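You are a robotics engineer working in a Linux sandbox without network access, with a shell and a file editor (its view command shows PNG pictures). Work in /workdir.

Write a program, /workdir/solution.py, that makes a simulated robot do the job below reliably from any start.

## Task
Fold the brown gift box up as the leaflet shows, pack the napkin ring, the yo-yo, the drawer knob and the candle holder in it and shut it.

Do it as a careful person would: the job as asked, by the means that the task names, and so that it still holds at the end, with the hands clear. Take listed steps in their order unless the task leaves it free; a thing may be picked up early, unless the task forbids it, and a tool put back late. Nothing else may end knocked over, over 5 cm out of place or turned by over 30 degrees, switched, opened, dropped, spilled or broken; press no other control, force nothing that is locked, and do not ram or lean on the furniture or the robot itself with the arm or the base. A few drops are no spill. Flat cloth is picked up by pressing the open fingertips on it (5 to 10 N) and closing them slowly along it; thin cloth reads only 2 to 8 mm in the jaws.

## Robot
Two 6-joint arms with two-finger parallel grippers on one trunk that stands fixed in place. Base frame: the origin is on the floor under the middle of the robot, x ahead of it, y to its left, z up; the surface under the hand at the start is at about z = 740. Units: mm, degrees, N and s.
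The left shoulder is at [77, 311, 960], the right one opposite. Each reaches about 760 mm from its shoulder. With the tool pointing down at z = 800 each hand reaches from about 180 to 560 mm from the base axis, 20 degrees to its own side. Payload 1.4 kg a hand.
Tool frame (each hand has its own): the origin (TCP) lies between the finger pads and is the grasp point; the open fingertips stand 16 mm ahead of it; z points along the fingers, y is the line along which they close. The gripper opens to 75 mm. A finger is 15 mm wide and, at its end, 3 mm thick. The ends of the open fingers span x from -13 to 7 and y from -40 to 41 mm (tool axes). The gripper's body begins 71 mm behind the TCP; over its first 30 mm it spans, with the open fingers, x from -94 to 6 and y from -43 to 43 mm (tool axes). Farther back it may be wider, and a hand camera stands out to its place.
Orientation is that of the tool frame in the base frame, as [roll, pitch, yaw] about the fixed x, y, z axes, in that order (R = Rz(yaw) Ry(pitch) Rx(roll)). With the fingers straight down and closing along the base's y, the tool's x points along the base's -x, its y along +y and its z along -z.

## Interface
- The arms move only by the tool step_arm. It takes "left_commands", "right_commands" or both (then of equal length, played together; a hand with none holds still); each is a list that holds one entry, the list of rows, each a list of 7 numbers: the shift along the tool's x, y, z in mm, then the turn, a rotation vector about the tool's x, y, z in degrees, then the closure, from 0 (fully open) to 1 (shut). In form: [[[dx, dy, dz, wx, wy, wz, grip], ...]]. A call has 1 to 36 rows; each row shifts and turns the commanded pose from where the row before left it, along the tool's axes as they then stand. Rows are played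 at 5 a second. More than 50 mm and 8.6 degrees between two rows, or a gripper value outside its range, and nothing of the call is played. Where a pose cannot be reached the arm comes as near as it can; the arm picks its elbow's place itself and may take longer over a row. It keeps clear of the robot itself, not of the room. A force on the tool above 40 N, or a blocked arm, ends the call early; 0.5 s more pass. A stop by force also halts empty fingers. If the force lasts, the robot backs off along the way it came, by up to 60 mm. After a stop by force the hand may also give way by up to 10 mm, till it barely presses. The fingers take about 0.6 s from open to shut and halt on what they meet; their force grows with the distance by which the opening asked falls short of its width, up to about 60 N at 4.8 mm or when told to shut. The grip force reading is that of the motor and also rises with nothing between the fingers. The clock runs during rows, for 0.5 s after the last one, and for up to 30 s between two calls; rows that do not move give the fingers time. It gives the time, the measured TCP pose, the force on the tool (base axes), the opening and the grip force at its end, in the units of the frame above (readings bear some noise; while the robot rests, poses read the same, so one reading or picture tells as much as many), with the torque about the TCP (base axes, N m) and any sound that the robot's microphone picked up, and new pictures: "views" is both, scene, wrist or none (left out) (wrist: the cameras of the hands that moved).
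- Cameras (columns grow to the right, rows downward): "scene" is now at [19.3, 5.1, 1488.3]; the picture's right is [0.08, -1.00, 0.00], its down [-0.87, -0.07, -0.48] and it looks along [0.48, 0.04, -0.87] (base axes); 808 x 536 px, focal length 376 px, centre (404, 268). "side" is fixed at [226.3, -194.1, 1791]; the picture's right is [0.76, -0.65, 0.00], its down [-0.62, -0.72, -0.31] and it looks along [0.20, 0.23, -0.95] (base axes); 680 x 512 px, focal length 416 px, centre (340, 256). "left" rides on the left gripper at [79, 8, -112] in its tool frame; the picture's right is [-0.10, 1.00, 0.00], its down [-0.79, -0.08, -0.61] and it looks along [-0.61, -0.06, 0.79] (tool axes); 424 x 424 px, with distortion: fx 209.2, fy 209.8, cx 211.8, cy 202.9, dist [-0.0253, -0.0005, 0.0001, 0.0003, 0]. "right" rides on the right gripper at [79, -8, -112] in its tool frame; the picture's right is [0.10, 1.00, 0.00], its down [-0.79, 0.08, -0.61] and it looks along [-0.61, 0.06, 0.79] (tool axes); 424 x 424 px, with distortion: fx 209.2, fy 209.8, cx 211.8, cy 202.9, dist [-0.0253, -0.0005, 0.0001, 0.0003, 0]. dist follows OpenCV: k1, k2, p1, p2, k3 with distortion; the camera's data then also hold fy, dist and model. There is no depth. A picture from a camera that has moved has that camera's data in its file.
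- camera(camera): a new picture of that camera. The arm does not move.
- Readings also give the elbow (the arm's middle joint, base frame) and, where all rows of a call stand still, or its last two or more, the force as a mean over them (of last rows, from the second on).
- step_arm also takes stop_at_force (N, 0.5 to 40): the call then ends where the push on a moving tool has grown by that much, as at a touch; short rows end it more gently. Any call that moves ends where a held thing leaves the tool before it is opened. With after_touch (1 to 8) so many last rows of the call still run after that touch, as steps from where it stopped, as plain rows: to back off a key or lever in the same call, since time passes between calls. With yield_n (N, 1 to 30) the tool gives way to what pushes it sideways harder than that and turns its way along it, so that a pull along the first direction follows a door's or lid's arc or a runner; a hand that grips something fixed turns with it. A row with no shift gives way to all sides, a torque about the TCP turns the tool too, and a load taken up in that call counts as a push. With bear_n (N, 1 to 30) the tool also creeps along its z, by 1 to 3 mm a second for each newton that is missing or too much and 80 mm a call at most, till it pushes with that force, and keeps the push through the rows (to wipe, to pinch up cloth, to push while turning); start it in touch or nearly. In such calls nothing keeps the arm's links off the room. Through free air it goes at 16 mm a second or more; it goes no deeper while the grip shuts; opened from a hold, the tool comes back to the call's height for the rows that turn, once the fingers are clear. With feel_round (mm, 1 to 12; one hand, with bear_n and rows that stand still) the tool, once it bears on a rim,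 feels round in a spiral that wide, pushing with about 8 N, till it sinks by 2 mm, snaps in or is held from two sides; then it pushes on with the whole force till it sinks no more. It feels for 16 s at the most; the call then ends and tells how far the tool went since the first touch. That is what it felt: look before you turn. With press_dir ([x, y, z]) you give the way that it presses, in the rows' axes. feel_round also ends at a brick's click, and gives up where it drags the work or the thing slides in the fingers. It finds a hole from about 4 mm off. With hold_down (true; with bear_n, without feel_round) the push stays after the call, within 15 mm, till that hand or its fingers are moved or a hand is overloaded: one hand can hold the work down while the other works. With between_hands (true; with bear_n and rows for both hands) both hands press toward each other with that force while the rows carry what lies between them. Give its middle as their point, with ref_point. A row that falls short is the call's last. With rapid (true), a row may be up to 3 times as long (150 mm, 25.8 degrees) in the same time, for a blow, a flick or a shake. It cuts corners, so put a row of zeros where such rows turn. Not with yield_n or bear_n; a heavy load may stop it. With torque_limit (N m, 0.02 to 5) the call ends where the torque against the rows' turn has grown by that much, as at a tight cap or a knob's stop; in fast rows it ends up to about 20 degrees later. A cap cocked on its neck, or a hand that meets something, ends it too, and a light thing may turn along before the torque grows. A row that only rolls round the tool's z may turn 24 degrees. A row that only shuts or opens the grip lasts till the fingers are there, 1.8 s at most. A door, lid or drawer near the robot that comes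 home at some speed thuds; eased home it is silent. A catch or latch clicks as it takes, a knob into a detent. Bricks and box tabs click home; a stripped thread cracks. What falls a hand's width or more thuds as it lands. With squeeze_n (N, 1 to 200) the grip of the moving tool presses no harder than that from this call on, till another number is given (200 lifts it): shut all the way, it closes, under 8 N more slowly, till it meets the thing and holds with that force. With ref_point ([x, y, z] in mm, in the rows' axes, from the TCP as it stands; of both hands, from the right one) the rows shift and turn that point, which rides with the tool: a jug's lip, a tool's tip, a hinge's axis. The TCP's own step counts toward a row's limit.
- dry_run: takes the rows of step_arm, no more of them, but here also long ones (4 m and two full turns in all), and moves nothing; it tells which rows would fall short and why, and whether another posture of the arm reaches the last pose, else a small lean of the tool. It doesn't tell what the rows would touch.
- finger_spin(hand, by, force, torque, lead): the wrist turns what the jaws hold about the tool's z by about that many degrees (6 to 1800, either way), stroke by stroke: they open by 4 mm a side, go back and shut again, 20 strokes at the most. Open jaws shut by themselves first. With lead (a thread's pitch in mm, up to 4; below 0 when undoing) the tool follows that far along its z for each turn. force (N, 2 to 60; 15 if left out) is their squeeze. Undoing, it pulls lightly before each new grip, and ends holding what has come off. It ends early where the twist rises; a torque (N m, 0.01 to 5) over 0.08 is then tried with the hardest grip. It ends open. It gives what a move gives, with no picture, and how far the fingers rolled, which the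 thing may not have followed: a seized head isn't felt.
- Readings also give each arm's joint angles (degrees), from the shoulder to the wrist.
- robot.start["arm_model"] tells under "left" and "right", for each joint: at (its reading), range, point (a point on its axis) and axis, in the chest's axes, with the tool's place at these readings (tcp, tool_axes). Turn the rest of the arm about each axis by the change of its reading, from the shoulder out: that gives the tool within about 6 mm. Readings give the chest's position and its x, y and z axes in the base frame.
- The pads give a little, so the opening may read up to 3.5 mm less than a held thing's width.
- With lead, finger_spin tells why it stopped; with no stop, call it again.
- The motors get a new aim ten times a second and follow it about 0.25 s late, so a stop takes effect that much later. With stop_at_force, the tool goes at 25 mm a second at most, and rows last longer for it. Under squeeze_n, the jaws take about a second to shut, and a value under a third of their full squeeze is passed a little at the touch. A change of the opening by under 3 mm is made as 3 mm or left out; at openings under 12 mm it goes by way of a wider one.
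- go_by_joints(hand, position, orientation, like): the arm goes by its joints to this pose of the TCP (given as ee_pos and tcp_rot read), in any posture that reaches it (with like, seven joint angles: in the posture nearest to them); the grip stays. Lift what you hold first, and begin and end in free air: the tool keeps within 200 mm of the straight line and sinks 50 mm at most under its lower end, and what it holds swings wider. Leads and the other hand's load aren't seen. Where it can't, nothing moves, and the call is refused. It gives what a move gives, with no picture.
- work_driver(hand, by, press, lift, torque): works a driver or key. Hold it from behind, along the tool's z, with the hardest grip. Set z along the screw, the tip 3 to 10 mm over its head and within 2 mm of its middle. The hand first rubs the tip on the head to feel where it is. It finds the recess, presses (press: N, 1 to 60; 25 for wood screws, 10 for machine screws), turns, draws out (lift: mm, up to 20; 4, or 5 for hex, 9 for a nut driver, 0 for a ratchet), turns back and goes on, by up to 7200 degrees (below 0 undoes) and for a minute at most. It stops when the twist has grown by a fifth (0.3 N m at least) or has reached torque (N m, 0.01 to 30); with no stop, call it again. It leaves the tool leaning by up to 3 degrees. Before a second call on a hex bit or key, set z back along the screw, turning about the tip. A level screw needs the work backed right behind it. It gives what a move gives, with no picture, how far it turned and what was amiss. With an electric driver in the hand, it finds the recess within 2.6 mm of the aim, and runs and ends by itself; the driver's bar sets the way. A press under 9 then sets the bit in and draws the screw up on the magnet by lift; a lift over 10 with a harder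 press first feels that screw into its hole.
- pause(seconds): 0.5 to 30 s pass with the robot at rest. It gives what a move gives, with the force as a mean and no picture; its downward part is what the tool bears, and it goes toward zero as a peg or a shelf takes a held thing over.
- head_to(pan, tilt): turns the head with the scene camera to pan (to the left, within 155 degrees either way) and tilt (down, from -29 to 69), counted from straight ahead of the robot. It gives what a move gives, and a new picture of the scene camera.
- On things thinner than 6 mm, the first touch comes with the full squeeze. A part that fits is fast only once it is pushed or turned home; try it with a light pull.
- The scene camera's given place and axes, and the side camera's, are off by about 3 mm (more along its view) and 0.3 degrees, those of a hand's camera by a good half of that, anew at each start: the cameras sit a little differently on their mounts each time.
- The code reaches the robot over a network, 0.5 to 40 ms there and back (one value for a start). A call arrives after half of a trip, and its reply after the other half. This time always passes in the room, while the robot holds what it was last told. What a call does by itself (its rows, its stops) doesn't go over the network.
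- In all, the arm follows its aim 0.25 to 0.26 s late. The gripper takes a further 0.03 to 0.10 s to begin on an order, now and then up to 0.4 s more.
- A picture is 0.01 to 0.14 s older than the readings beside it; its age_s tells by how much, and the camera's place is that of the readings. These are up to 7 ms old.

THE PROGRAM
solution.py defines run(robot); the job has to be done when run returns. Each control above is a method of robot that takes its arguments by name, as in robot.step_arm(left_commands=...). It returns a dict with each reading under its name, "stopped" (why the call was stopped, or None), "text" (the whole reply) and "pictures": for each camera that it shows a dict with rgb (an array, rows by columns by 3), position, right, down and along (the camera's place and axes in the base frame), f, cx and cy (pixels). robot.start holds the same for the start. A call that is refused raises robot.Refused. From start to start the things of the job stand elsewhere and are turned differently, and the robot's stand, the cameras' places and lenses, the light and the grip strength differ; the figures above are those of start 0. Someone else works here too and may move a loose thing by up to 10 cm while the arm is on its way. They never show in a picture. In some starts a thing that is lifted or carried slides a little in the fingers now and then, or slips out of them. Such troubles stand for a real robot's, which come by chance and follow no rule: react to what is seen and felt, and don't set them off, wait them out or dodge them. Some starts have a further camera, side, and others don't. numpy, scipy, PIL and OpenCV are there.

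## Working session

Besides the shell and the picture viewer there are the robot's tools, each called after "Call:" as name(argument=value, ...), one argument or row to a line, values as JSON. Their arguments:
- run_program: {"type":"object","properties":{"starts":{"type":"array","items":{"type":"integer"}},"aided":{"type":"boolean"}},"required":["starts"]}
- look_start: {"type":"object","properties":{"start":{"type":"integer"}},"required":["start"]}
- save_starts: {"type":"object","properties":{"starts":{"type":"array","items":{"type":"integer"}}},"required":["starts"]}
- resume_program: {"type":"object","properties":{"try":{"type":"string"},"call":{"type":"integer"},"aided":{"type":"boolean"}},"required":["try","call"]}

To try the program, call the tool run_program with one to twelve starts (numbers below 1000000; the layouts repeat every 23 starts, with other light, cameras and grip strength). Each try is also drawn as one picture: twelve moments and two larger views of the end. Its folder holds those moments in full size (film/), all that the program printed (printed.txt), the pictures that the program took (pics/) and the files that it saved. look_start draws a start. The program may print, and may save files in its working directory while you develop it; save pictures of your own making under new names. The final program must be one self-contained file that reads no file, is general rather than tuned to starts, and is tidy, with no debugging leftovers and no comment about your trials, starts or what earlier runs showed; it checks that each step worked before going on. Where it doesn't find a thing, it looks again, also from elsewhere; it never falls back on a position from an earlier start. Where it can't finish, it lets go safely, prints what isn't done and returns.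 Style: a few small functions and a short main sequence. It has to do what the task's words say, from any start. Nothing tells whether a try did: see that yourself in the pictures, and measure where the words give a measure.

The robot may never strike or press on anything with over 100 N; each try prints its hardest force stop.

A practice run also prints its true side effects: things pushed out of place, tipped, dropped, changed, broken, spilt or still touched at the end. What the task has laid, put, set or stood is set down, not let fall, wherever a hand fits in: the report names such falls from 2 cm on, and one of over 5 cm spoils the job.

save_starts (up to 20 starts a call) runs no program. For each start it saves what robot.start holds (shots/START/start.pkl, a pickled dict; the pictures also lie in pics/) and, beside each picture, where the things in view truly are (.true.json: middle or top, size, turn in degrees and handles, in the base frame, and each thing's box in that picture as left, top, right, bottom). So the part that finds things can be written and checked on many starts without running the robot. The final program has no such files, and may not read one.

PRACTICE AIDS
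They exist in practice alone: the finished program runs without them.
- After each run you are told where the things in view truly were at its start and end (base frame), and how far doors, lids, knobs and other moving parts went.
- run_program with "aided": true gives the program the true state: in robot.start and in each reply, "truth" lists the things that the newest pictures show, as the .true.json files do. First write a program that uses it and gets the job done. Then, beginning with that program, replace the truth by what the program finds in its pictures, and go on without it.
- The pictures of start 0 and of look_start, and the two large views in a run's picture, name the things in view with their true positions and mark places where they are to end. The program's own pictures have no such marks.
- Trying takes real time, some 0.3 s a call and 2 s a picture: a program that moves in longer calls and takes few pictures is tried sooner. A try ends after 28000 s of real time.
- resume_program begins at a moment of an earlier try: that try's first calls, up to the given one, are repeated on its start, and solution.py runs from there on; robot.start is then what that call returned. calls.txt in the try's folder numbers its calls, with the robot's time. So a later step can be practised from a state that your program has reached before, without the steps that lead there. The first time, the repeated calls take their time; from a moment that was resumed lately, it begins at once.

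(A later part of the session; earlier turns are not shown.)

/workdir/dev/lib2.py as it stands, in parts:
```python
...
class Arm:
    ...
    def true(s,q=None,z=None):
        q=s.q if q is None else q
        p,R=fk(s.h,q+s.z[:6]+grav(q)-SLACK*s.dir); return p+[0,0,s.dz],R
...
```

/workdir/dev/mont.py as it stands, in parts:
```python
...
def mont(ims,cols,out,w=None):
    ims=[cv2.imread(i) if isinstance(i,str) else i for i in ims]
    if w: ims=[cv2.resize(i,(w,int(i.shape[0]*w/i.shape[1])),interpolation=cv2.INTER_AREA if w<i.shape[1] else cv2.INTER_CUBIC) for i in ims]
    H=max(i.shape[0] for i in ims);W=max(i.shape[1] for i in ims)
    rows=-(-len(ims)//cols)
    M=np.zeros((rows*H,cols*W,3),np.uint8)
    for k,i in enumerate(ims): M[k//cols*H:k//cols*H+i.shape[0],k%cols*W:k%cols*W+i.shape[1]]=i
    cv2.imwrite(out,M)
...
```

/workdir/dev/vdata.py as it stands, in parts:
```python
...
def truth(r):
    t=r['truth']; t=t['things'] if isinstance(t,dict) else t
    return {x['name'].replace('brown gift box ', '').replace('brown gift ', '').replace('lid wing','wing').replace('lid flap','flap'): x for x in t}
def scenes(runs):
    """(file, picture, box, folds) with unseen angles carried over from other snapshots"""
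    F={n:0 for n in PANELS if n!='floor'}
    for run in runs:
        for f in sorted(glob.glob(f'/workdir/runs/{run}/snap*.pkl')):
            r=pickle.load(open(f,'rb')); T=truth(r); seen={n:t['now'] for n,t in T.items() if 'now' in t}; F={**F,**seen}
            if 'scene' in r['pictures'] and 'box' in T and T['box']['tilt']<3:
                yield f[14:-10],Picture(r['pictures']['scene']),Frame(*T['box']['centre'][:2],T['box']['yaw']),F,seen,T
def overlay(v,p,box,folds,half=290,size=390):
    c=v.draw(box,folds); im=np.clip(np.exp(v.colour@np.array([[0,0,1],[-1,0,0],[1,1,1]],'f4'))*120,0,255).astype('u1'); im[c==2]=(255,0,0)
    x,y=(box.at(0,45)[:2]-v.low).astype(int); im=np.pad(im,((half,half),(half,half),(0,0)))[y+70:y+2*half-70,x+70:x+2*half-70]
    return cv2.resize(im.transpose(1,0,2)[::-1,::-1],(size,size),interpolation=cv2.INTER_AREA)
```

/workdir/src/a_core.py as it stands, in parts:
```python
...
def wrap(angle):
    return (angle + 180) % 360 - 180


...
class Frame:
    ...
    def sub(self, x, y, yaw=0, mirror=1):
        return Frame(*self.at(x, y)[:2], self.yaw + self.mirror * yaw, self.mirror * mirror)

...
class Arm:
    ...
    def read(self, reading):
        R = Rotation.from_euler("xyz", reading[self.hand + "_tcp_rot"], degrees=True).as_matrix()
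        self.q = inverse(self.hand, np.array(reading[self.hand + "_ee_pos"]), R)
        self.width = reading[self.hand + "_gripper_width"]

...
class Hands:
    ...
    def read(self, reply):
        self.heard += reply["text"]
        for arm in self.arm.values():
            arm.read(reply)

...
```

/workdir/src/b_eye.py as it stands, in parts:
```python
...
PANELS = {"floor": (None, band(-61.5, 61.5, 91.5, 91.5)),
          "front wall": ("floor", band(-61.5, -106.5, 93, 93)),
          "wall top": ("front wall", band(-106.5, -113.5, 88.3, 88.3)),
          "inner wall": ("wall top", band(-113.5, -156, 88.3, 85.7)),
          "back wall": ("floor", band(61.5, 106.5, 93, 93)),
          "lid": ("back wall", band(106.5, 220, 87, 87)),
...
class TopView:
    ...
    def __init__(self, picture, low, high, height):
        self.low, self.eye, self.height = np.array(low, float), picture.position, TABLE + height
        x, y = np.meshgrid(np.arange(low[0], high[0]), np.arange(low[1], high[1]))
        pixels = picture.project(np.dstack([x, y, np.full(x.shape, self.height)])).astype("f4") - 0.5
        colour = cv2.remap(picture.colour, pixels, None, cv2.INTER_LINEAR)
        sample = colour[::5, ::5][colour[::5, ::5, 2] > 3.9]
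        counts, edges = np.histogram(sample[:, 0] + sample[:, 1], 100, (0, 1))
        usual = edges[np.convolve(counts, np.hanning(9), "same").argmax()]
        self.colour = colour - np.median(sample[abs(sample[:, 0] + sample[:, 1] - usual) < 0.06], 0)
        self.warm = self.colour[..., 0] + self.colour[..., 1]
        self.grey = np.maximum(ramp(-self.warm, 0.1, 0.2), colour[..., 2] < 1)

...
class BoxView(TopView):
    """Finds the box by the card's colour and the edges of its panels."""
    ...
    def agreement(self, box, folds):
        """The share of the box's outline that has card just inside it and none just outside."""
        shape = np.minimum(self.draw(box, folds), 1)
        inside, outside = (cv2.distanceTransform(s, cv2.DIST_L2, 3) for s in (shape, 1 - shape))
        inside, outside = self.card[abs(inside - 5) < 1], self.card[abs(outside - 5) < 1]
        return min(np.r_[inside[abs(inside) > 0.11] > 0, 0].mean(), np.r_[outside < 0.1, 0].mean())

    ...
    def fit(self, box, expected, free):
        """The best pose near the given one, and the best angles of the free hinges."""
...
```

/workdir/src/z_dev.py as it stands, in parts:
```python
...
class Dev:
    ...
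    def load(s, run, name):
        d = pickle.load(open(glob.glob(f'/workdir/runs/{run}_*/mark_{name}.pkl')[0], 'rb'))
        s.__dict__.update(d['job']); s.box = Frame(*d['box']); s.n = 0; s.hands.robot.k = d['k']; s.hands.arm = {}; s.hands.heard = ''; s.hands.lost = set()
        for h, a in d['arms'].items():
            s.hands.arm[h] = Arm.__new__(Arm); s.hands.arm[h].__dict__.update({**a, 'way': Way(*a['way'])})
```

```bash
cd /workdir && cat src/z_dev.py src/y_job.py dev/f1.py dev/f2.py dev/vdata.py dev/v4.py dev/show.py
```

```text
# ================= development rig (not part of the final program)
import pickle, glob, os
LOG = open('log.txt', 'w')
np.set_printoptions(precision=0, suppress=True, linewidth=200)
def log(*a): print(*a, file=LOG, flush=True)
BALLS = [((0, 0, 12), 6, 1), ((-10, 0, -20), 16, 1), ((-25, 0, -48), 24, 1)] + [((x, y, -78), 22, 0) for x in (-15, -44, -72) for y in (-22, 22)] + [((-44, 0, z), 32, 0) for z in (-110, -140, -170)] + [((84, 0, -118), 22, 0), ((20, 0, -105), 12, 0), ((50, 0, -105), 12, 0)]
BALLS += [((x, y * k, z), r, 0) for x, y, z, r in ((-88, 50, -64, 12), (12, 46, -60, 10), (-40, 52, -70, 14), (-64, 50, -68, 12), (-14, 50, -66, 12)) for k in (1, -1)]
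def balls(hand, q, gap):
    p, R = forward(hand, q); out = [[*(p + R @ (np.array(c) + [0, s * f * gap / 2, 0])), r] for c, r, f in BALLS for s in ((-1, 1) if f else (1,))]
    R = rot(Z, -SIDE[hand] * q[0]); p = np.array([60, 300 * SIDE[hand], 960]) + R @ (20, 0, 0)
    for bend, link, bs in ((q[1], (0, 0, 264), []), (q[2] - 90, (245, 0, 60), [(-121, 0, 14, 52)]), (q[3], (74, 0, 0), [(7, 0, 67, 34), (-26, 0, 66, 34), (-60, 0, 9, 47)])):
        R = R @ rot(Y, bend); p = p + R @ link; out += [[*(p + R @ b[:3]), b[3]] for b in bs]
    return np.array(out)
LEAF = Frame(565, 25, -85)
def leaflet(A):
    L = LEAF.local(A[:, :3]); return (np.hypot(np.maximum(L[:, 0], 0), np.maximum(np.maximum(L[:, 2] * .578 - L[:, 1] * .816, 0), L[:, 2] - 265)) - A[:, 3]).min()
class Counter:
    def __init__(s, robot): s.robot = robot; s.k = 0; s.start = robot.start; s.Refused = getattr(robot, 'Refused', Exception)
    def __getattr__(s, a):
        f = getattr(s.robot, a)
        def call(**kw):
            r = f(**kw); s.k += 1
            if 'clock' in r: s.last = r
            return r
        return call
class Virtual:
    def __init__(s, n): s.start = pickle.load(open(f'/workdir/shots/{n}/start.pkl', 'rb')); s.n = n
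class DevHands(Hands):
    verbose = 1
    def __init__(s, robot):
        s.virtual = isinstance(robot, Virtual)
        if 'left_ee_pos' in robot.start: super().__init__(Counter(robot))
        else: s.robot = Counter(robot)
    def play(s, ways, speed=35, wait=2, **limits):
        import sys
        f = sys._getframe(1); names = []
        while f and len(names) < 2:
            if f.f_code.co_name not in ('move', 'm', 'play'): names.append(f.f_code.co_name)
            f = f.f_back
        if s.virtual:
            for hand, ws in ways.items():
                arm, oth = s.arm[hand], s.arm[OTHER[hand]]
                st = arm.steps(ws, max(speed, 25)); m = min((arm.room([w]), i) for i, w in enumerate(st)); d = lf = 999
                O = balls(oth.hand, oth.goal, oth.way.gap)
                for w in st:
                    arm.rows(w); A = balls(hand, arm.goal, w.gap)
                    if len(ways) == 1: d = min(d, (np.linalg.norm(A[:, None, :3] - O[None, :, :3], axis=2) - A[:, 3:] - O[:, 3]).min())
                    lf = min(lf, leaflet(A))
                arm.q = arm.goal + FLEX * arm.lead + BACKLASH * arm.sense
                s.worst = np.minimum(getattr(s, 'worst', 99), (m[0], d, lf))
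                if s.verbose and (m[0] < 6 or d < 5 or lf < 10):
                    w = st[m[1]]; log('!!', hand[0], '<'.join(names), f'room {m[0]:.0f} arms {d:.0f} leaf {lf:.0f}', w.at, inverse(hand, w.at - w.R @ w.tip, w.R))
            return
        h0 = len(s.heard); B = s.job.box; ok = True
        try: super().play(ways, speed, wait, **limits)
        except Failed as e: ok = False; err = e
        extra = [l for l in s.heard[h0:].replace('clock', '\nclock').split('\n') if l and not l.startswith(('left_', 'right_', 'chest', 'head', 'clock', 'stops so far')) and 'joints allow' not in l]
        if extra: log('   TEXT', names, extra)
        for hand, ws in ways.items():
            arm, w = s.arm[hand], ws[-1]
            if not ok or (s.verbose and names[0] not in ('hover', 'rise', 'travel', 'withdraw', 'crank', 'touch', 'steer')) or s.verbose > 1:
                log(f"{s.robot.last['clock']:.0f}", hand[0], '<'.join(names), B.local(arm.point(w.tip)), 'e', (arm.point(w.tip) - w.at) @ B.R, 'F', np.array(s.robot.last[hand + '_wrist_force']) @ B.R, f'w{arm.width:.1f}', '' if ok else 'STOP')
        if not ok: raise err
    def hover(s, hand, way, speed=35):
        super().hover(hand, way, speed); e = s.arm[hand].error()
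        if not s.virtual and np.linalg.norm(e) > 5: log("   hover error", hand[0], e @ s.job.box.R)
    def crank(s, hand, path, start, end, force, most):
        tr = []
        def p(a, f):
            if not tr or tr[-1][1] != round(f, 1): tr.append((int(a), round(float(f), 1)))
            return path(a, f)
        f = super().crank(hand, p, start, end, force, most)
        if not s.virtual: log('   crank', ' '.join(f'{a}:{f}' for a, f in tr))
        return f
    def steer(s, ways, **k):
        k0 = s.robot.k; super().steer(ways, **k)
        if not s.virtual: log('   steer', s.robot.k - k0, *[f'{h[0]} e {s.arm[h].error() @ s.job.box.R} push {s.arm[h].way.push @ s.job.box.R}' for h in ways])
    def touch(s, hand, way, force):
        super().touch(hand, way, force)
        if not s.virtual and s.verbose: log('   height', hand[0], round(s.arm[hand].height, 1))
class Dev:
    """mixin: truth, snapshots, marks"""
    n = 0
    def note(s, r):
        t = r.get('truth') or []
        t = t['things'] if isinstance(t, dict) else t
        seen = {x['name'].replace('brown gift box ', '').replace('brown gift ', ''): x for x in t}
        s.T = {**getattr(s, 'T', {}), **seen}; return seen
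    def snap(s, *cams, tag=''):
        if s.hands.virtual: return {}
        seen = {}
        for c in cams:
            r = s.hands.robot.camera(camera=c); pickle.dump(r, open(f'snap{s.n:03d}_{c}.pkl', 'wb')); seen.update(s.note(r))
        ab = lambda n: ''.join(w[0] for w in n.split()).upper() if n != 'lid' else 'LID'
        b = seen.get('box')
        log(f'   #{s.n}', tag, *((b['centre'], b['yaw'], b['tilt']) if b else '?'), ' '.join(f"{ab(n)}={t['now']:.0f}" for n, t in sorted(seen.items()) if 'now' in t and abs(t['now']) > 1.5))
        s.n += 1; return seen
    def reframe(s, *cams):
        b = s.snap(*cams).get('box')
        if b: s.box = Frame(*b['centre'][:2], b['yaw'])
    def mark(s, name):
        if s.hands.virtual: return log('--', name)
        log('MARK', name, 'call', s.hands.robot.k)
        pickle.dump({'job': {k: v for k, v in s.__dict__.items() if k not in ('hands', 'robot', 'box')}, 'box': (*s.box.origin[:2], s.box.yaw), 'k': s.hands.robot.k,
                     'arms': {h: {**a.__dict__, 'way': tuple(a.way), 'views': []} for h, a in s.hands.arm.items()}}, open(f'mark_{name}.pkl', 'wb'))
    def load(s, run, name):
        d = pickle.load(open(glob.glob(f'/workdir/runs/{run}_*/mark_{name}.pkl')[0], 'rb'))
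        s.__dict__.update(d['job']); s.box = Frame(*d['box']); s.n = 0; s.hands.robot.k = d['k']; s.hands.arm = {}; s.hands.heard = ''; s.hands.lost = set()
        for h, a in d['arms'].items():
            s.hands.arm[h] = Arm.__new__(Arm); s.hands.arm[h].__dict__.update({**a, 'way': Way(*a['way'])})

class DevJob(Dev, Job):
    squeeze = 30
    def __init__(s, robot):
        Job.__init__(s, DevHands(robot)); s.hands.job = s; s.box = FOLDING_POSE; s.T = {}; s.note(robot.start)
    def look(s, *cams): s.reframe(*(cams or ('scene',)))
    def peek(s, *cams): s.snap(*cams, tag='peek')
    def angle(s, name):
        if s.hands.virtual: return getattr(s, 'va', {}).get(name, 82)
        return s.T[name]['now']
    def calibrate_by(s, hand):
        if s.hands.virtual: return
        m = Job.calibrate_by(s, hand); log('calib', hand, m, np.round(s.hands.arm[hand].offset, 1).tolist())
    def find(s, name, *cams):
        if cams: s.snap(*cams, tag=name)
        return np.r_[s.T[name]['centre'][:2], 740]
    def script(s, frm=None, to=None):
        steps = [('parked', lambda: (s.hands.virtual or s.hands.robot.head_to(pan=-3, tilt=64), s.clear(), s.calibrate(), [s.park(n) for n in PLACES], s.clear())),
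                 ('placed', lambda: (s.slide(FOLDING_POSE), s.calibrate())),
                 ('creased', lambda: [s.crease_side(h) for h in SIDE]),
                 ('sides', lambda: [s.fold_side(h) for h in SIDE]),
                 ('ears', lambda: [s.fold_ears(h) for h in SIDE]),
                 ('ends', lambda: (s.crease_end(1), s.carry(ROLLING_POSE), s.crease_end(-1))),
                 ('front', s.roll_front),
                 ('wings', lambda: (s.carry(WING_POSE), [s.fold_wing(h) for h in SIDE])),
                 ('flap', lambda: (s.carry(PACKING_POSE), s.fold_lid_flap())),
                 ('packed', lambda: [s.pack(n) for n in PLACES]),
                 ('shut', s.shut)]
        names = [n for n, f in steps]
        for n, f in steps[names.index(frm) + 1 if frm else 0:names.index(to) + 1 if to else None]:
            f(); s.mark(n)
def run(robot):
    j = DevJob(robot); j.hands.verbose = 0; j.script()
def run(robot):
    j = DevJob(robot); j.hands.verbose = 1
    if j.hands.virtual: j.box=PACKING_POSE; j.clear()
    else: j.load('073','packed')
    j.script('packed')
import sys,pickle,glob,cv2,json,time,re,numpy as np
sys.path.insert(0,'/workdir/dev')
from mont import mont
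exec(open('/workdir/src/a_core.py').read()); exec(open('/workdir/src/b_eye.py').read())
np.set_printoptions(precision=1,suppress=True,linewidth=200)
def truth(r):
    t=r['truth']; t=t['things'] if isinstance(t,dict) else t
    return {x['name'].replace('brown gift box ', '').replace('brown gift ', '').replace('lid wing','wing').replace('lid flap','flap'): x for x in t}
def scenes(runs):
    """(file, picture, box, folds) with unseen angles carried over from other snapshots"""
    F={n:0 for n in PANELS if n!='floor'}
    for run in runs:
        for f in sorted(glob.glob(f'/workdir/runs/{run}/snap*.pkl')):
            r=pickle.load(open(f,'rb')); T=truth(r); seen={n:t['now'] for n,t in T.items() if 'now' in t}; F={**F,**seen}
            if 'scene' in r['pictures'] and 'box' in T and T['box']['tilt']<3:
                yield f[14:-10],Picture(r['pictures']['scene']),Frame(*T['box']['centre'][:2],T['box']['yaw']),F,seen,T
def overlay(v,p,box,folds,half=290,size=390):
    c=v.draw(box,folds); im=np.clip(np.exp(v.colour@np.array([[0,0,1],[-1,0,0],[1,1,1]],'f4'))*120,0,255).astype('u1'); im[c==2]=(255,0,0)
    x,y=(box.at(0,45)[:2]-v.low).astype(int); im=np.pad(im,((half,half),(half,half),(0,0)))[y+70:y+2*half-70,x+70:x+2*half-70]
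    return cv2.resize(im.transpose(1,0,2)[::-1,::-1],(size,size),interpolation=cv2.INTER_AREA)
exec(open('/workdir/dev/vdata.py').read())
flat={n:0 for n in PANELS if n!='floor'}
for k in range(23):
    s=pickle.load(open(f'shots/{k}/start.pkl','rb')); p=Picture(s['pictures']['scene']); t0=time.time()
    T=truth({'truth':json.load(open(glob.glob(f'shots/{k}/pics/*scene.true.json')[0]))})
    if 'box' not in T: continue
    v=BoxView(p); b=v.search(flat,(480,-40),range(0,360,5)); b,_=v.fit(b,flat,[])
    print(k,np.r_[b.origin[:2]-T['box']['centre'][:2],wrap(b.yaw-T['box']['yaw'])],f'{v.agreement(b,flat):.2f} {time.time()-t0:.1f}s',end=' | ')
import sys,glob,pickle,cv2,numpy as np
sys.path.insert(0,'/workdir/dev')
from mont import mont
# show.py run cols width spec...   spec: 3r / 3l / 3s / 3d [:x0,y0,x1,y1]
run=sorted(glob.glob('/workdir/runs/*'))[int(sys.argv[1])] if sys.argv[1].startswith('-') else glob.glob(f'/workdir/runs/{sys.argv[1]}_*')[0]
ims=[]
for s in sys.argv[4:]:
    s,*crop=s.split(':'); c={'r':'right','l':'left','s':'scene','d':'side'}[s[-1]]
    im=pickle.load(open(f'{run}/snap{int(s[:-1]):03d}_{c}.pkl','rb'))['pictures'][c]['rgb'][...,::-1].copy()
    b=list(map(int,crop[0].split(','))) if crop else {'s':(250,100,560,400),'d':(190,110,510,420)}.get(s[-1],(0,0,424,300))
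    im=im[b[1]:b[3],b[0]:b[2]]; w=int(sys.argv[3])
    im=cv2.resize(im,(w,im.shape[0]*w//im.shape[1]),interpolation=cv2.INTER_CUBIC)
    im=((im/255.)**.8*255).astype('u1')
    cv2.putText(im,s,(5,20),0,.7,(0,0,255),2); ims.append(im)
mont(ims,int(sys.argv[2]),'/workdir/v/m.png')
```

```bash
cd /workdir; cat dev/v3.py dev/v5.py dev/mont.py dev/guard.py dev/scanlib.py; ls runs | tail -15; ls shots/0 shots/0/pics; nproc
```

```text
import sys,pickle,glob,cv2,json,numpy as np
sys.path.insert(0,'dev')
from mont import mont
exec(open('src/a_core.py').read()); exec(open('src/b_eye.py').read())
N=['napkin ring','yo-yo','drawer knob','candle holder']
def crop(p,c,half,step):
    gy,gx=np.meshgrid(np.arange(half,-half,-step),np.arange(half,-half,-step))
    return cv2.remap(p.data['rgb'],(p.project(np.stack([gx+c[0],gy+c[1],gx*0+754],-1))-.5).astype('f4'),None,cv2.INTER_CUBIC)
S={n:[] for n in N+['card']}; ims={n:[] for n in N}
def feat(rgb): L=np.log(rgb.astype('f4')+4); return np.stack([L[...,0]-L[...,1],L[...,1]-L[...,2],L[...,1]],-1)
r=np.hypot(*np.mgrid[-50:50,-50:50])
for k in range(23):
    s=pickle.load(open(f'shots/{k}/start.pkl','rb')); p=Picture(s['pictures']['scene'])
    t=json.load(open(glob.glob(f'shots/{k}/pics/*scene.true.json')[0])); t=t['things'] if isinstance(t,dict) else t
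    for x in t:
        if x['name'] in N:
            im=crop(p,x['centre'],50,1); F=feat(im); bg=np.median(F[(r>36)&(r<48)],0)
            if bg[0]<.08: continue
            ims[x['name']].append(im[...,::-1]); S[x['name']].append(np.r_[F[r<5].mean(0)-bg,F[(r>10)&(r<15)].mean(0)-bg,F[(r>17)&(r<21)].mean(0)-bg,bg])
for n in N:
    print(n,len(S[n])); print(np.percentile(S[n],[10,50,90],axis=0).round(2))
top=np.vstack([np.hstack((ims[n]+[ims[n][0]*0]*16)[:16]) for n in N])
W=[]
for f in sorted(glob.glob('runs/075_start9/snap00*_[lr]*.pkl')+glob.glob('runs/075_start13/snap00*_[lr]*.pkl')):
    r_=pickle.load(open(f,'rb')); W.append(cv2.resize(list(r_['pictures'].values())[0]['rgb'][...,::-1],(266,266),interpolation=cv2.INTER_AREA))
W=np.hstack(W[:6]); W=np.pad(W,((0,0),(0,1600-W.shape[1]),(0,0)))
cv2.imwrite('v/m.png',np.vstack([top,W]))
exec(open('/workdir/dev/vdata.py').read())
flat={n:0 for n in PANELS if n!='floor'}; ims=[]
for k in (6,14,15,20,21,11,7,5):
    s=pickle.load(open(f'shots/{k}/start.pkl','rb')); p=Picture(s['pictures']['scene']); t0=time.time()
    v=BoxView(p); ims.append(cv2.cvtColor(cv2.resize(((v.card+.5)*255).astype('u1').T[::-1,::-1],None,fx=.37,fy=.37,interpolation=cv2.INTER_AREA),cv2.COLOR_GRAY2BGR))
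mont(ims,4,'v/m.png')
import sys,cv2,numpy as np
def mont(ims,cols,out,w=None):
    ims=[cv2.imread(i) if isinstance(i,str) else i for i in ims]
    if w: ims=[cv2.resize(i,(w,int(i.shape[0]*w/i.shape[1])),interpolation=cv2.INTER_AREA if w<i.shape[1] else cv2.INTER_CUBIC) for i in ims]
    H=max(i.shape[0] for i in ims);W=max(i.shape[1] for i in ims)
    rows=-(-len(ims)//cols)
    M=np.zeros((rows*H,cols*W,3),np.uint8)
    for k,i in enumerate(ims): M[k//cols*H:k//cols*H+i.shape[0],k%cols*W:k%cols*W+i.shape[1]]=i
    cv2.imwrite(out,M)
if __name__=='__main__':
    mont(sys.argv[3:],int(sys.argv[1]),'/workdir/v/m.png',int(sys.argv[2]))

_run = run
def run(robot):
    try: _run(robot)
    except Failed as e:
        import traceback; log('FAILED', e, [f.name for f in traceback.extract_tb(e.__traceback__)][2:-1])
def blank_leaf(f, y0=-999):
    P=np.array([f.at(x,y) for x,y in OUTLINE]); return leaflet(np.c_[P,np.zeros(len(P))])
def stage(j,f,*fns):
    H=j.hands; H.verbose=0; out=[]
    for fn in fns:
        j.box=f; H.worst=99; fn(); out.append(H.worst)
    return out
063_start3
064_start3
065_start1
066_start1
067_start1
068_start1
069_start1
070_start1
071_start1
072_start1
073_start1
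074_start1
075_start12
075_start13
075_start9
shots/0:
pics
start.pkl

shots/0/pics:
000_left.json
000_left.png
000_left.true.json
000_right.json
000_right.png
000_right.true.json
000_scene.json
000_scene.png
000_scene.true.json
000_side.json
000_side.png
000_side.true.json
2
```

View /workdir/start0/pics/000_scene.png

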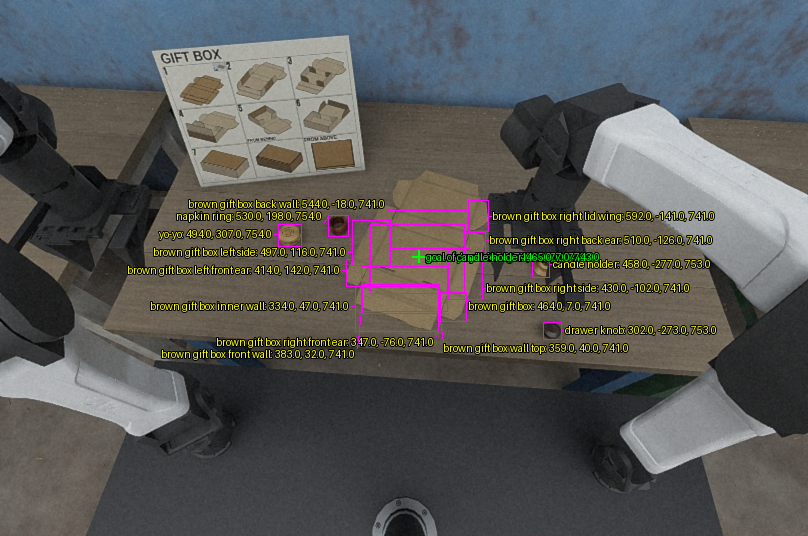

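```bash
cd /workdir && cat > dev/lay.py <<'E'
exec(open('/workdir/dev/vdata.py').read())
names=set()
for k in range(23):
    T={}
    for f in glob.glob(f'shots/{k}/pics/*.true.json'): T.update(truth({'truth':json.load(open(f))}))
    names|=set(T)
    g=lambda n: ('%4d,%4d'%tuple(T[n]['centre'][:2])) if n in T else '    ?    '
    s=pickle.load(open(f'shots/{k}/start.pkl','rb'))
    print('%2d'%k,g('box'),'%4d'%T['box']['yaw'] if 'box' in T else '?','|',*[g(n)+' |' for n in ['napkin ring','yo-yo','drawer knob','candle holder']],'side' in s['pictures'],[ (n,T[n]['centre'],T[n].get('yaw')) for n in T if n not in PANELS and n not in ['box','napkin ring','yo-yo','drawer knob','candle holder'] and not n.startswith('goal')])
print(names)
E
python3 dev/lay.py; python3 - <<'E'
import json
t=json.load(open('/workdir/shots/0/pics/000_scene.true.json'))
t=t['things'] if isinstance(t,dict) else t
for x in t[:2]+t[-3:]: print(x)
E
```

```text
{'name': 'brown gift box', 'centre': [464.0, 7.0, 741.0], 'size': [183.0, 123.0, 3.0], 'yaw': -107.0, 'tilt': 0, 'foot_top_z': [740.0, 743.0], 'box': [370, 224, 464, 293]}
{'name': 'napkin ring', 'centre': [530.0, 198.0, 754.0], 'size': [44.0, 44.0, 28.0], 'yaw': 26.0, 'tilt': 0, 'foot_top_z': [740.0, 768.0], 'box': [328, 215, 348, 236]}
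{'name': 'brown gift box right lid wing', 'centre': [592.0, -141.0, 741.0], 'handles': [[598.0, -156.0, 741.0]], 'moves': 'turns', 'axis': [-0.96, 0.29, 0.0], 'pivot': [594.0, -124.0, 741.0], 'now': 0.0, 'shut_open': [90.0, 0.0], 'box': [468, 200, 488, 231]}
{'name': 'brown gift box left front ear', 'centre': [414.0, 142.0, 741.0], 'handles': [[390.0, 139.0, 741.0]], 'moves': 'turns', 'axis': [0.29, 0.96, 0.0], 'pivot': [442.0, 134.0, 741.0], 'now': -0.0, 'shut_open': [90.0, 0.0], 'box': [346, 259, 369, 286]}
{'name': 'brown gift box left side', 'centre': [497.0, 116.0, 741.0], 'moves': 'turns', 'axis': [0.96, -0.29, 0.0], 'pivot': [491.0, 95.0, 741.0], 'now': 0.0, 'shut_open': [90.0, 0.0], 'box': [352, 220, 390, 265]}Traceback (most recent call last):
  File "/workdir/dev/lay.py", line 9, in <module>
    print('%2d'%k,g('box'),'%4d'%T['box']['yaw'] if 'box' in T else '?','|',*[g(n)+' |' for n in ['napkin ring','yo-yo','drawer knob','candle holder']],'side' in s['pictures'],[ (n,T[n]['centre'],T[n].get('yaw')) for n in T if n not in PANELS and n not in ['box','napkin ring','yo-yo','drawer knob','candle holder'] and not n.startswith('goal')])
                                                                                                                                                                                     ~~~~^^^^^^^^^^
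KeyError: 'centre'
```

```bash
cd /workdir && sed -i "s/,\[ (n,T\[n\]\['centre'\].*$/)/" dev/lay.py && python3 dev/lay.py
```

```text
 0  464,   7 -107 |  530, 198 |  494, 307 |  302,-273 |  458,-277 | True
 1  315, -69  -80 |  374, 238 |  262, 174 |  336,-310 |  253,-388 | True
 2  397, -61 -101 |  423, 174 |  515, 100 |  543,-315 |  448,-270 | True
 3  391, -45  -92 |  543, 216 |  321, 174 |  587,-268 |  376,-261 | True
 4  392, -94  -83 |  282, 159 |  441, 161 |  285,-317 |  534,-308 | True
 5  337,  38  -73 |  250, 224 |  374, 356 |  444,-117 |  281,-197 | True
 6  452, -10  -70 |  436, 200 |  306, 176 |  434,-240 |  449,-374 | True
 7  462,-139  -79 |  344, 166 |  488, 110 |  591,-323 |  499,-349 | True
 8  331,  11  -94 |  407, 230 |  282, 300 |  238,-162 |  342,-235 | True
 9  408,-135  -64 |  454, 169 |  358, 172 |  327,-356 |  425,-428 | True
10  418,  91 -111 |  473, 356 |  306, 279 |  349,-119 |  442,-123 | True
11  311, -63  -62 |  501, 224 |  214, 181 |  299,-266 |  237,-376 | True
12  280,  52 -119 |  295, 262 |  206, 269 |  192,-165 |  376,-268 | True
13  426,-241   86 |  550, -31 |  536,  98 |  673,-316 |  380,-446 | True
14  387, -31 -119 |  293,-229 |  253, 168 |  326,-345 |  450,-303 | True
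15  348, -73  -58 |  460, 213 |  300, 140 |  253,-382 |  321,-287 | True
16  463,  74 -118 |  412, 336 |  466, 410 |  401,-128 |  386,-265 | True
17  348, -22  -79 |  430, 202 |  501, 291 |  362,-276 |  403,-370 | True
18  424,-158 -120 |  210,  73 |  400, 191 |  363,-372 |  297,  33 | True
19  347, -32  -79 |  329, 215 |  467, 254 |  250,-196 |  285,-392 | True
20  410,  46  -82 |  365, 392 |  322, 256 |  495,-138 |  278,-195 | True
21  390,-171 -105 |  578,  11 |  322, 119 |  320,-382 |  575,-422 | True
22  462, -42  -94 |  504, 182 |  315, 172 |  332,-376 |  510,-264 | True
{'flap', 'left wing', 'inner wall', 'left side', 'right wing', 'inside', 'right back ear', 'right side', 'front wall', 'left front ear', 'back wall', 'left back ear', 'lid', 'yo-yo', 'drawer knob', 'wall top', 'candle holder', 'napkin ring', 'box', 'right front ear'}
```

```bash
cd /workdir && cat dev/leaf.py; python3 - <<'E'
import pickle,numpy as np
np.set_printoptions(precision=0,suppress=True,linewidth=200)
print(pickle.load(open('/workdir/dev/leaf.pkl','rb')))
E
cat > /tmp/a.py <<'E'
exec(open('/workdir/dev/vdata.py').read())
ims=[]
for k in range(23):
    s=pickle.load(open(f'shots/{k}/start.pkl','rb')); im=s['pictures']['scene']['rgb'][:400,80:740,::-1].copy()
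    cv2.putText(im,str(k),(5,40),0,1.4,(0,0,255),3); ims.append(im)
mont(ims,5,'v/m.png',360)
E
python3 /tmp/a.py
```

```text
import pickle,numpy as np,cv2
exec(open('src/a_core.py').read()); exec(open('src/b_eye.py').read())
def ground(P,uv):
    c=P.data; d=P.axes@np.r_[(np.array(uv)-(c['cx'],c['cy']))/c['f'],1]; return P.position+d*(740-P.position[2])/d[2]
def board(p,step=3):
    u,v=np.meshgrid(np.arange(0,-420,-step)[::-1],np.arange(0,1,step/325)[::-1]); f=Frame(*p)
    return f.origin+np.stack([u,v*188,v*265],-1)@f.R.T
def rect(P,p,step=3):
    return cv2.remap(P.g,(P.project(board(p,step))-.5).astype('f4'),None,1,borderValue=0)
def pic(s,c):
    P=Picture(s['pictures'][c]); g=P.data['rgb'].astype('f4').mean(2); P.g=cv2.GaussianBlur(g,(0,0),1.5)-cv2.GaussianBlur(g,(0,0),6); P.g/=np.sqrt(cv2.GaussianBlur(P.g**2,(0,0),10))+3; return P
S=[pickle.load(open(f'shots/{n}/start.pkl','rb')) for n in range(23)]
P=pic(S[0],'scene'); a,b=ground(P,(201,186)),ground(P,(366,170)); p0=(b[0],b[1],azimuth(b-a)); T=rect(P,p0,8)
from scipy.optimize import minimize
out={}
for n,s in enumerate(S):
    Ps=[pic(s,c) for c in ('scene','side') if c in s['pictures']]
    f=lambda p,Ps=Ps: -sum((rect(P,p,8)*T).mean() for P in Ps)
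    G=sorted((f((x,y,w),Ps[:1]),x,y,w) for x in range(540,800,14) for y in range(-20,240,14) for w in range(-90,-69,4))
    r=min((minimize(f,g[1:],method='Nelder-Mead',options=dict(initial_simplex=np.array(g[1:])+np.eye(4,3)*[8,8,2])) for g in G[:4]),key=lambda r:r.fun)
    out[n]=r.x; print(n,r.x.round(),round(r.fun/len(Ps),2),end=' | ')
pickle.dump(out,open('dev/leaf.pkl','wb'))
{0: array([719., 159., -78.]), 1: array([568.,  30., -85.]), 2: array([717.,  47., -77.]), 3: array([614.,  77., -86.]), 4: array([631., 108., -77.]), 5: array([680., 142., -72.]), 6: array([740.,  96., -72.]), 7: array([779.,  24., -80.]), 8: array([586., 171., -83.]), 9: array([675.,  48., -75.]), 10: array([609., 197., -79.]), 11: array([595., 103., -83.]), 12: array([665., 138., -80.]), 13: array([747.,   4., -76.]), 14: array([684.,  64., -75.]), 15: array([610., 114., -81.]), 16: array([761., 186., -76.]), 17: array([579., 158., -94.]), 18: array([597., 124., -76.]), 19: array([586., 113., -81.]), 20: array([602., 195., -86.]), 21: array([730.,   4., -82.]), 22: array([719.,  83., -80.])}
```

View /workdir/v/m.png

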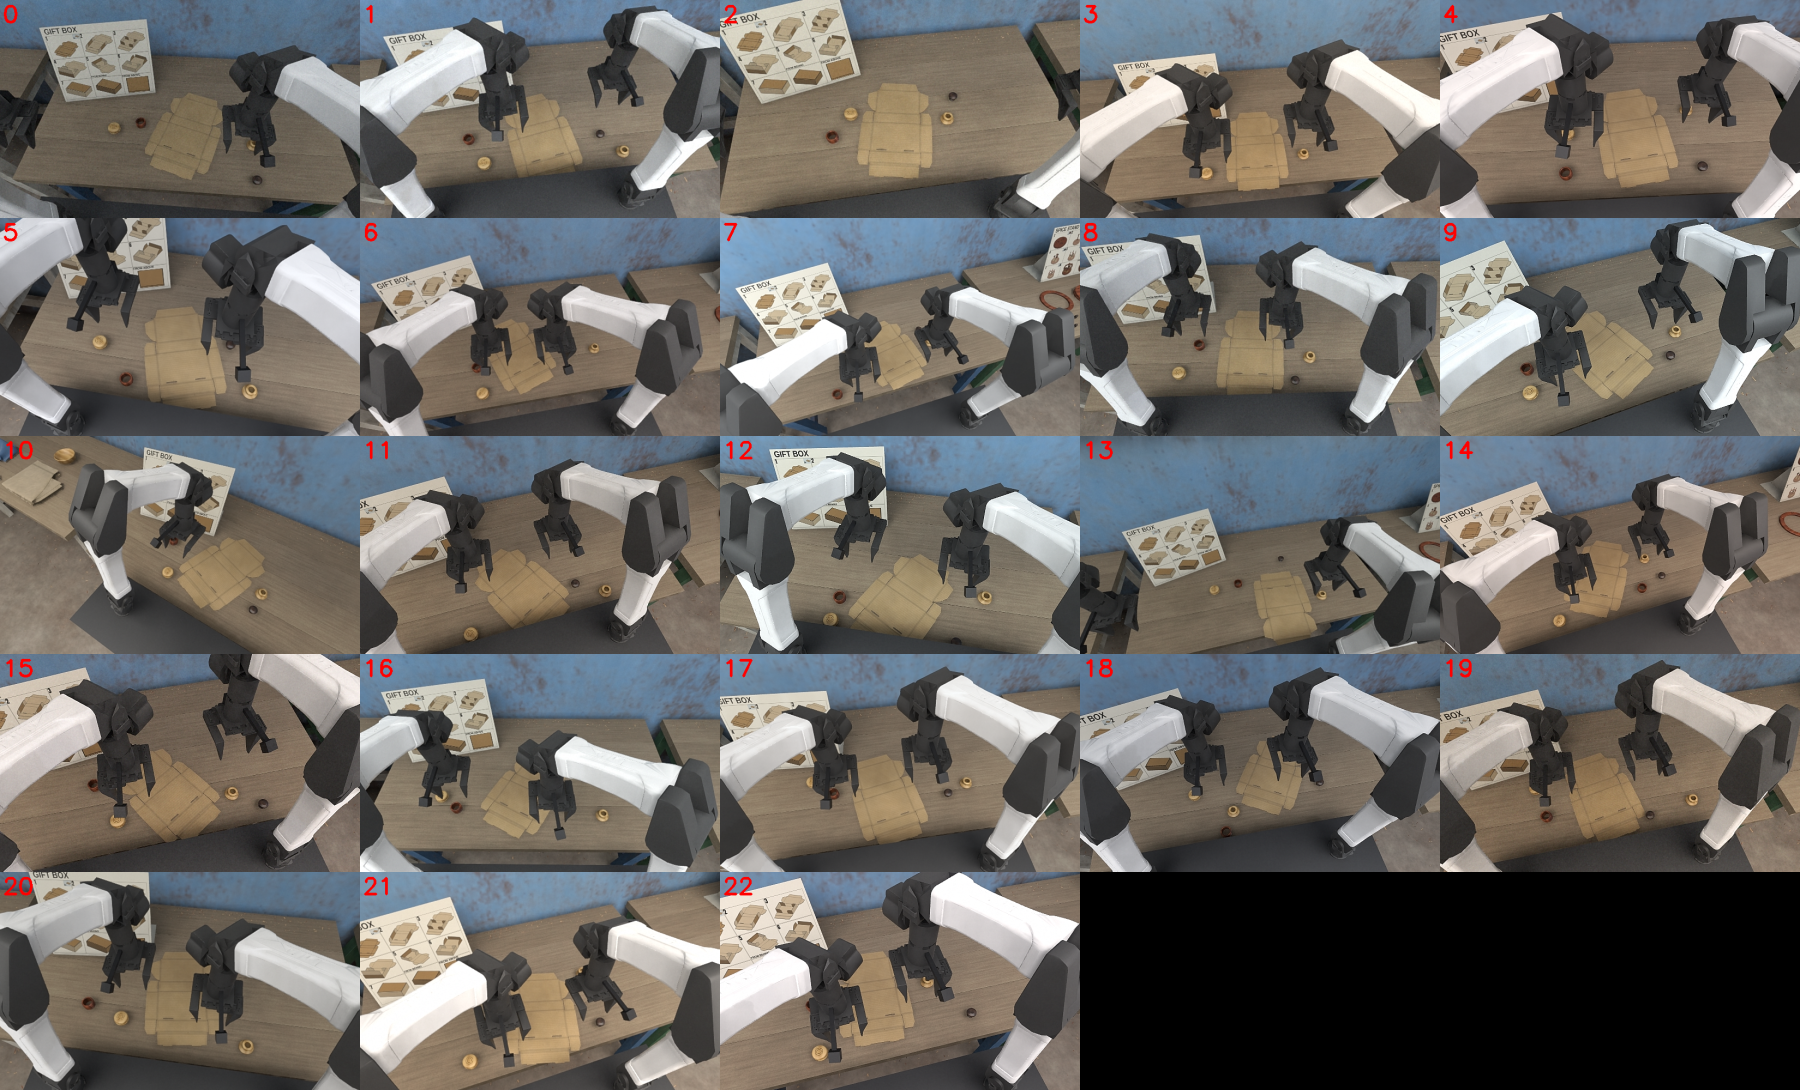

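```bash
cd /workdir && python3 - <<'E'
import re
s=open('src/b_eye.py').read()
s=s.replace("counts, edges = np.histogram(sample[:, 0] + sample[:, 1], 100, (0, 1))","counts, edges = np.histogram(sample[:, 0] + sample[:, 1], 40, (0.14, 0.54))")
open('src/b_eye.py','w').write(s)
E
python3 dev/v4.py; echo
cat > dev/v6.py <<'E'
exec(open('/workdir/dev/vdata.py').read())
rng=np.random.default_rng(0); ims=[]
ab = lambda n: ''.join(w[0] for w in n.split()).upper() if n != 'lid' else 'LID'
for f,p,box,F,seen,T in scenes(sys.argv[1:]):
    t0=time.time(); v=BoxView(p)
    exp={n:(a+rng.normal()*6 if a>4 else a) for n,a in F.items()}
    b,folds=v.fit(box.sub(*rng.normal(size=3)*(8,8,3)),exp,[n for n in F if F[n]>4])
    print(f,np.r_[b.origin[:2]-box.origin[:2],wrap(b.yaw-box.yaw)],f'{v.agreement(b,folds):.2f} {time.time()-t0:.1f}s',' '.join(f'{ab(n)}={F[n]:.0f}{folds[n]-F[n]:+.0f}{"" if n in seen else "?"}' for n in F if abs(folds[n]-F[n])>5))
    ims.append(overlay(v,p,b,folds,size=300))
mont(ims[-24:],6,'v/m.png')
E
python3 dev/v6.py 067_start1 069_start1 072_start1 073_start1 074_start1
```

```text
0 [-2.6  2.2  0.2] 0.99 0.4s | 1 [0.  0.8 0.4] 0.97 0.3s | 2 [0.8 4.4 0.4] 1.00 0.3s | 3 [-3.9 -1.5 -0.4] 0.95 0.3s | 4 [1.  2.1 0.6] 0.98 0.3s | 5 [-6.4  1.5  0.2] 0.95 0.3s | 6 [-6.1 -1.3  0.4] 0.89 0.3s | 7 [-10.3  -3.5   0.6] 0.90 0.3s | 8 [-0.1  2.6  0.4] 0.96 0.3s | 9 [ 0.5  0.3 -0.2] 0.95 0.3s | 10 [ 4.7  0.4 -0.4] 1.00 0.3s | 11 [-9.4 -0.7  0.8] 0.95 0.3s | 12 [ 4.8  2.4 -0.2] 0.98 0.3s | 13 [ 0.8 -0.9 -0.4] 0.99 0.3s | 14 [ 0.5 -1.9  0. ] 0.92 0.3s | 15 [ 1.6 -1.5  0.4] 0.97 0.2s | 16 [-2.1 -2.5 -0.8] 0.95 0.3s | 17 [ 1.9 -5.2 -0.4] 0.93 0.3s | 18 [0.8 4.4 0. ] 0.94 0.3s | 19 [-3.7 -1.7 -0.2] 0.93 0.3s | 20 [ 0.9 -1.2 -0.2] 0.93 0.3s | 21 [-3.2  0.4 -0.4] 0.94 0.3s | 22 [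 2.3 -0.  -0.8] 0.84 0.3s | 
067_start1/snap000 [-0.9  2.  -0.1] 1.00 0.1s 
067_start1/snap001 [-1.5  2.9 -0.1] 1.00 0.2s 
067_start1/snap003 [-2.6  3.3  0.6] 0.97 0.3s LS=40-22?
067_start1/snap005 [-2.9  3.5  0.3] 0.98 0.3s LS=35-14? RS=11+6
067_start1/snap007 [-2.   1.3  0.3] 0.99 0.3s LS=138-59?
067_start1/snap009 [-1.8  2.6  0.3] 0.99 0.2s 
067_start1/snap012 [-1.9  2.   0.8] 1.00 0.4s LBE=87-25? LFE=162-74?
069_start1/snap001 [-2.9  2.2  0.4] 0.99 0.2s LS=141-60? RS=11+9
069_start1/snap003 [-3.8 -6.9  2.5] 0.93 0.3s LS=81-15? RS=84+17
069_start1/snap008 [-4.1 -7.9  2.6] 0.92 0.4s LS=69-15? LBE=86-27? LFE=85-73? RS=84+32
069_start1/snap013 [-0.5  1.3  0.5] 0.97 0.5s LFE=85-77?
069_start1/snap014 [1.9 1.6 0.2] 0.95 0.5s RBE=86+7 RFE=88-5
069_start1/snap015 [-3.   3.8  0.8] 1.00 0.6s LBE=83-9? LFE=85+7 RBE=86-7
069_start1/snap016 [ 6.8 -2.8  1.7] 0.95 0.6s FW=22-8 LBE=83+14? LFE=84-79 RS=73+6 RBE=86+27 RFE=86-13
069_start1/snap022 [ 5.1  6.5 -1. ] 0.96 0.6s WT=39+8 IW=62-8 LS=88+9? LFE=85+20 RS=84-5 RBE=86+11 RFE=87-75
069_start1/snap023 [1.5 2.2 0.5] 1.00 0.6s IW=62+7 LBE=83+7? LFE=85+12? RBE=86+6 RFE=87+11
069_start1/snap027 [ 1.7  9.4 -1.7] 0.92 0.6s IW=62+8 LS=81+13 LFE=85+10? LW=172-67? RS=84-11 RBE=86-55 RFE=87-76
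069_start1/snap031 [ 3.4 -0.2  0.3] 1.00 0.6s FW=43-6 WT=38+6 IW=62+11 LBE=83+12? LFE=85+6? LW=103-14? RFE=87+7
069_start1/snap032 [-2.7  3.9 -1.8] 1.00 0.7s WT=38+10 IW=62-11 BW=16+8 LFE=85-38? RBE=86-12 RW=103-30
069_start1/snap036 [-2.9 -1.4  0. ] 0.95 0.7s BW=16+6 LS=79-5? LBE=83+32 LFE=85-63? RS=84+6? RBE=86+8 RFE=87-50?
069_start1/snap040 [-1.9  0.8 -1. ] 0.97 0.7s BW=16+8 LBE=83+37 LFE=85-41? LW=103+6
069_start1/snap044 [-1.4  3.8 -0.1] 1.00 0.7s IW=62-6 LFE=85-9? RBE=86-6
069_start1/snap048 [-2.4 16.1  0.9] 0.96 0.7s FW=43+22 IW=62-22 F=66-24 LBE=83-33 LFE=85-20? RBE=86-78 RFE=87-24? RW=103-31
069_start1/snap052 [14.1  7.2 -7.1] 0.80 0.8s WT=38+53 IW=62+8 BW=16+5 F=66-20 LS=79+18? LFE=85-48? RS=84-36? RBE=86-17 RFE=87-32?
069_start1/snap060 [ 5.4 -2.4 -0. ] 0.95 0.7s FW=42-12 WT=39+12 IW=66+6 BW=39+5 F=43-7 LS=84+8? LFE=85-47? LW=102+15 RS=84-21? RBE=86-61 RW=103-67
072_start1/snap006 [ 2.2 11.5  1.1] 0.77 0.7s IW=94-21 BW=17+49 F=43-9? LS=89+11? LBE=83-15? LFE=90+16 LW=102-24? RS=89-9 RBE=87-73
073_start1/snap000 [1.1 1.9 0.4] 1.00 0.7s IW=94-8 F=43-47? LFE=90-9? RFE=90+8
073_start1/snap004 [ 5.2  3.6 -0.4] 1.00 0.7s FW=89-7 WT=85+19 LS=89+31 LBE=83-9? LW=172-81? RBE=86+9
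073_start1/snap008 [12.7  3.  -0.1] 0.98 0.7s FW=89-30 WT=85+7 BW=16-7 LBE=83+18? LFE=90+10? LW=96-9? RBE=86+15 RFE=90+12
073_start1/snap009 [-1.3  3.   0.2] 1.00 0.7s WT=85+19 RBE=86-6 RFE=90-5? RW=103-31
073_start1/snap013 [-4.7 -2.3  0.1] 0.95 0.7s FW=89-6 WT=85+14 BW=16+9 LBE=83+11 LFE=90+26? LW=96+8 RS=90+7? RBE=86+6
073_start1/snap017 [-4.6 -5.1 -2.1] 0.86 0.7s FW=89-13 WT=85-41 IW=94-16 BW=16+14 F=66-5 LBE=83-49 LFE=90-17? RS=90+7? RBE=86+8 RW=103-29
073_start1/snap021 [7.8 3.8 0.4] 0.98 0.7s WT=85+15 BW=16-7 LS=89+12? RS=90-27? RBE=86-80 RFE=90+5? RW=103-39
073_start1/snap025 [-3.9  4.8 -0. ] 0.99 0.7s IW=94+7 BW=16+5 F=66-8 RS=90+6? RBE=86-8 RFE=90+7? RW=103-30
073_start1/snap029 [ 6.  -8.2 -0.2] 0.94 0.7s FW=89-13 WT=85+28 BW=16-5 F=66+20 LS=89+11? LBE=83+9 LFE=90-18? LW=96-5 RS=90-26? RBE=86-73
073_start1/snap037 [  0.9 -17.4  -0. ] 0.92 0.8s FW=89-26 WT=84+21 IW=95+17? BW=39+23 LID=40-18 F=16-6 LBE=86+22 LW=95+17 RBE=87-16 RFE=90+8? RW=103-17
074_start1/snap008 [-1.  -6.5  0.7] 0.98 0.7s FW=89-11 WT=91+11 IW=88+14 BW=88+8 LID=96-11 F=84+32 LBE=89+9 LW=94-14? RBE=89+8 RW=102+16?
```

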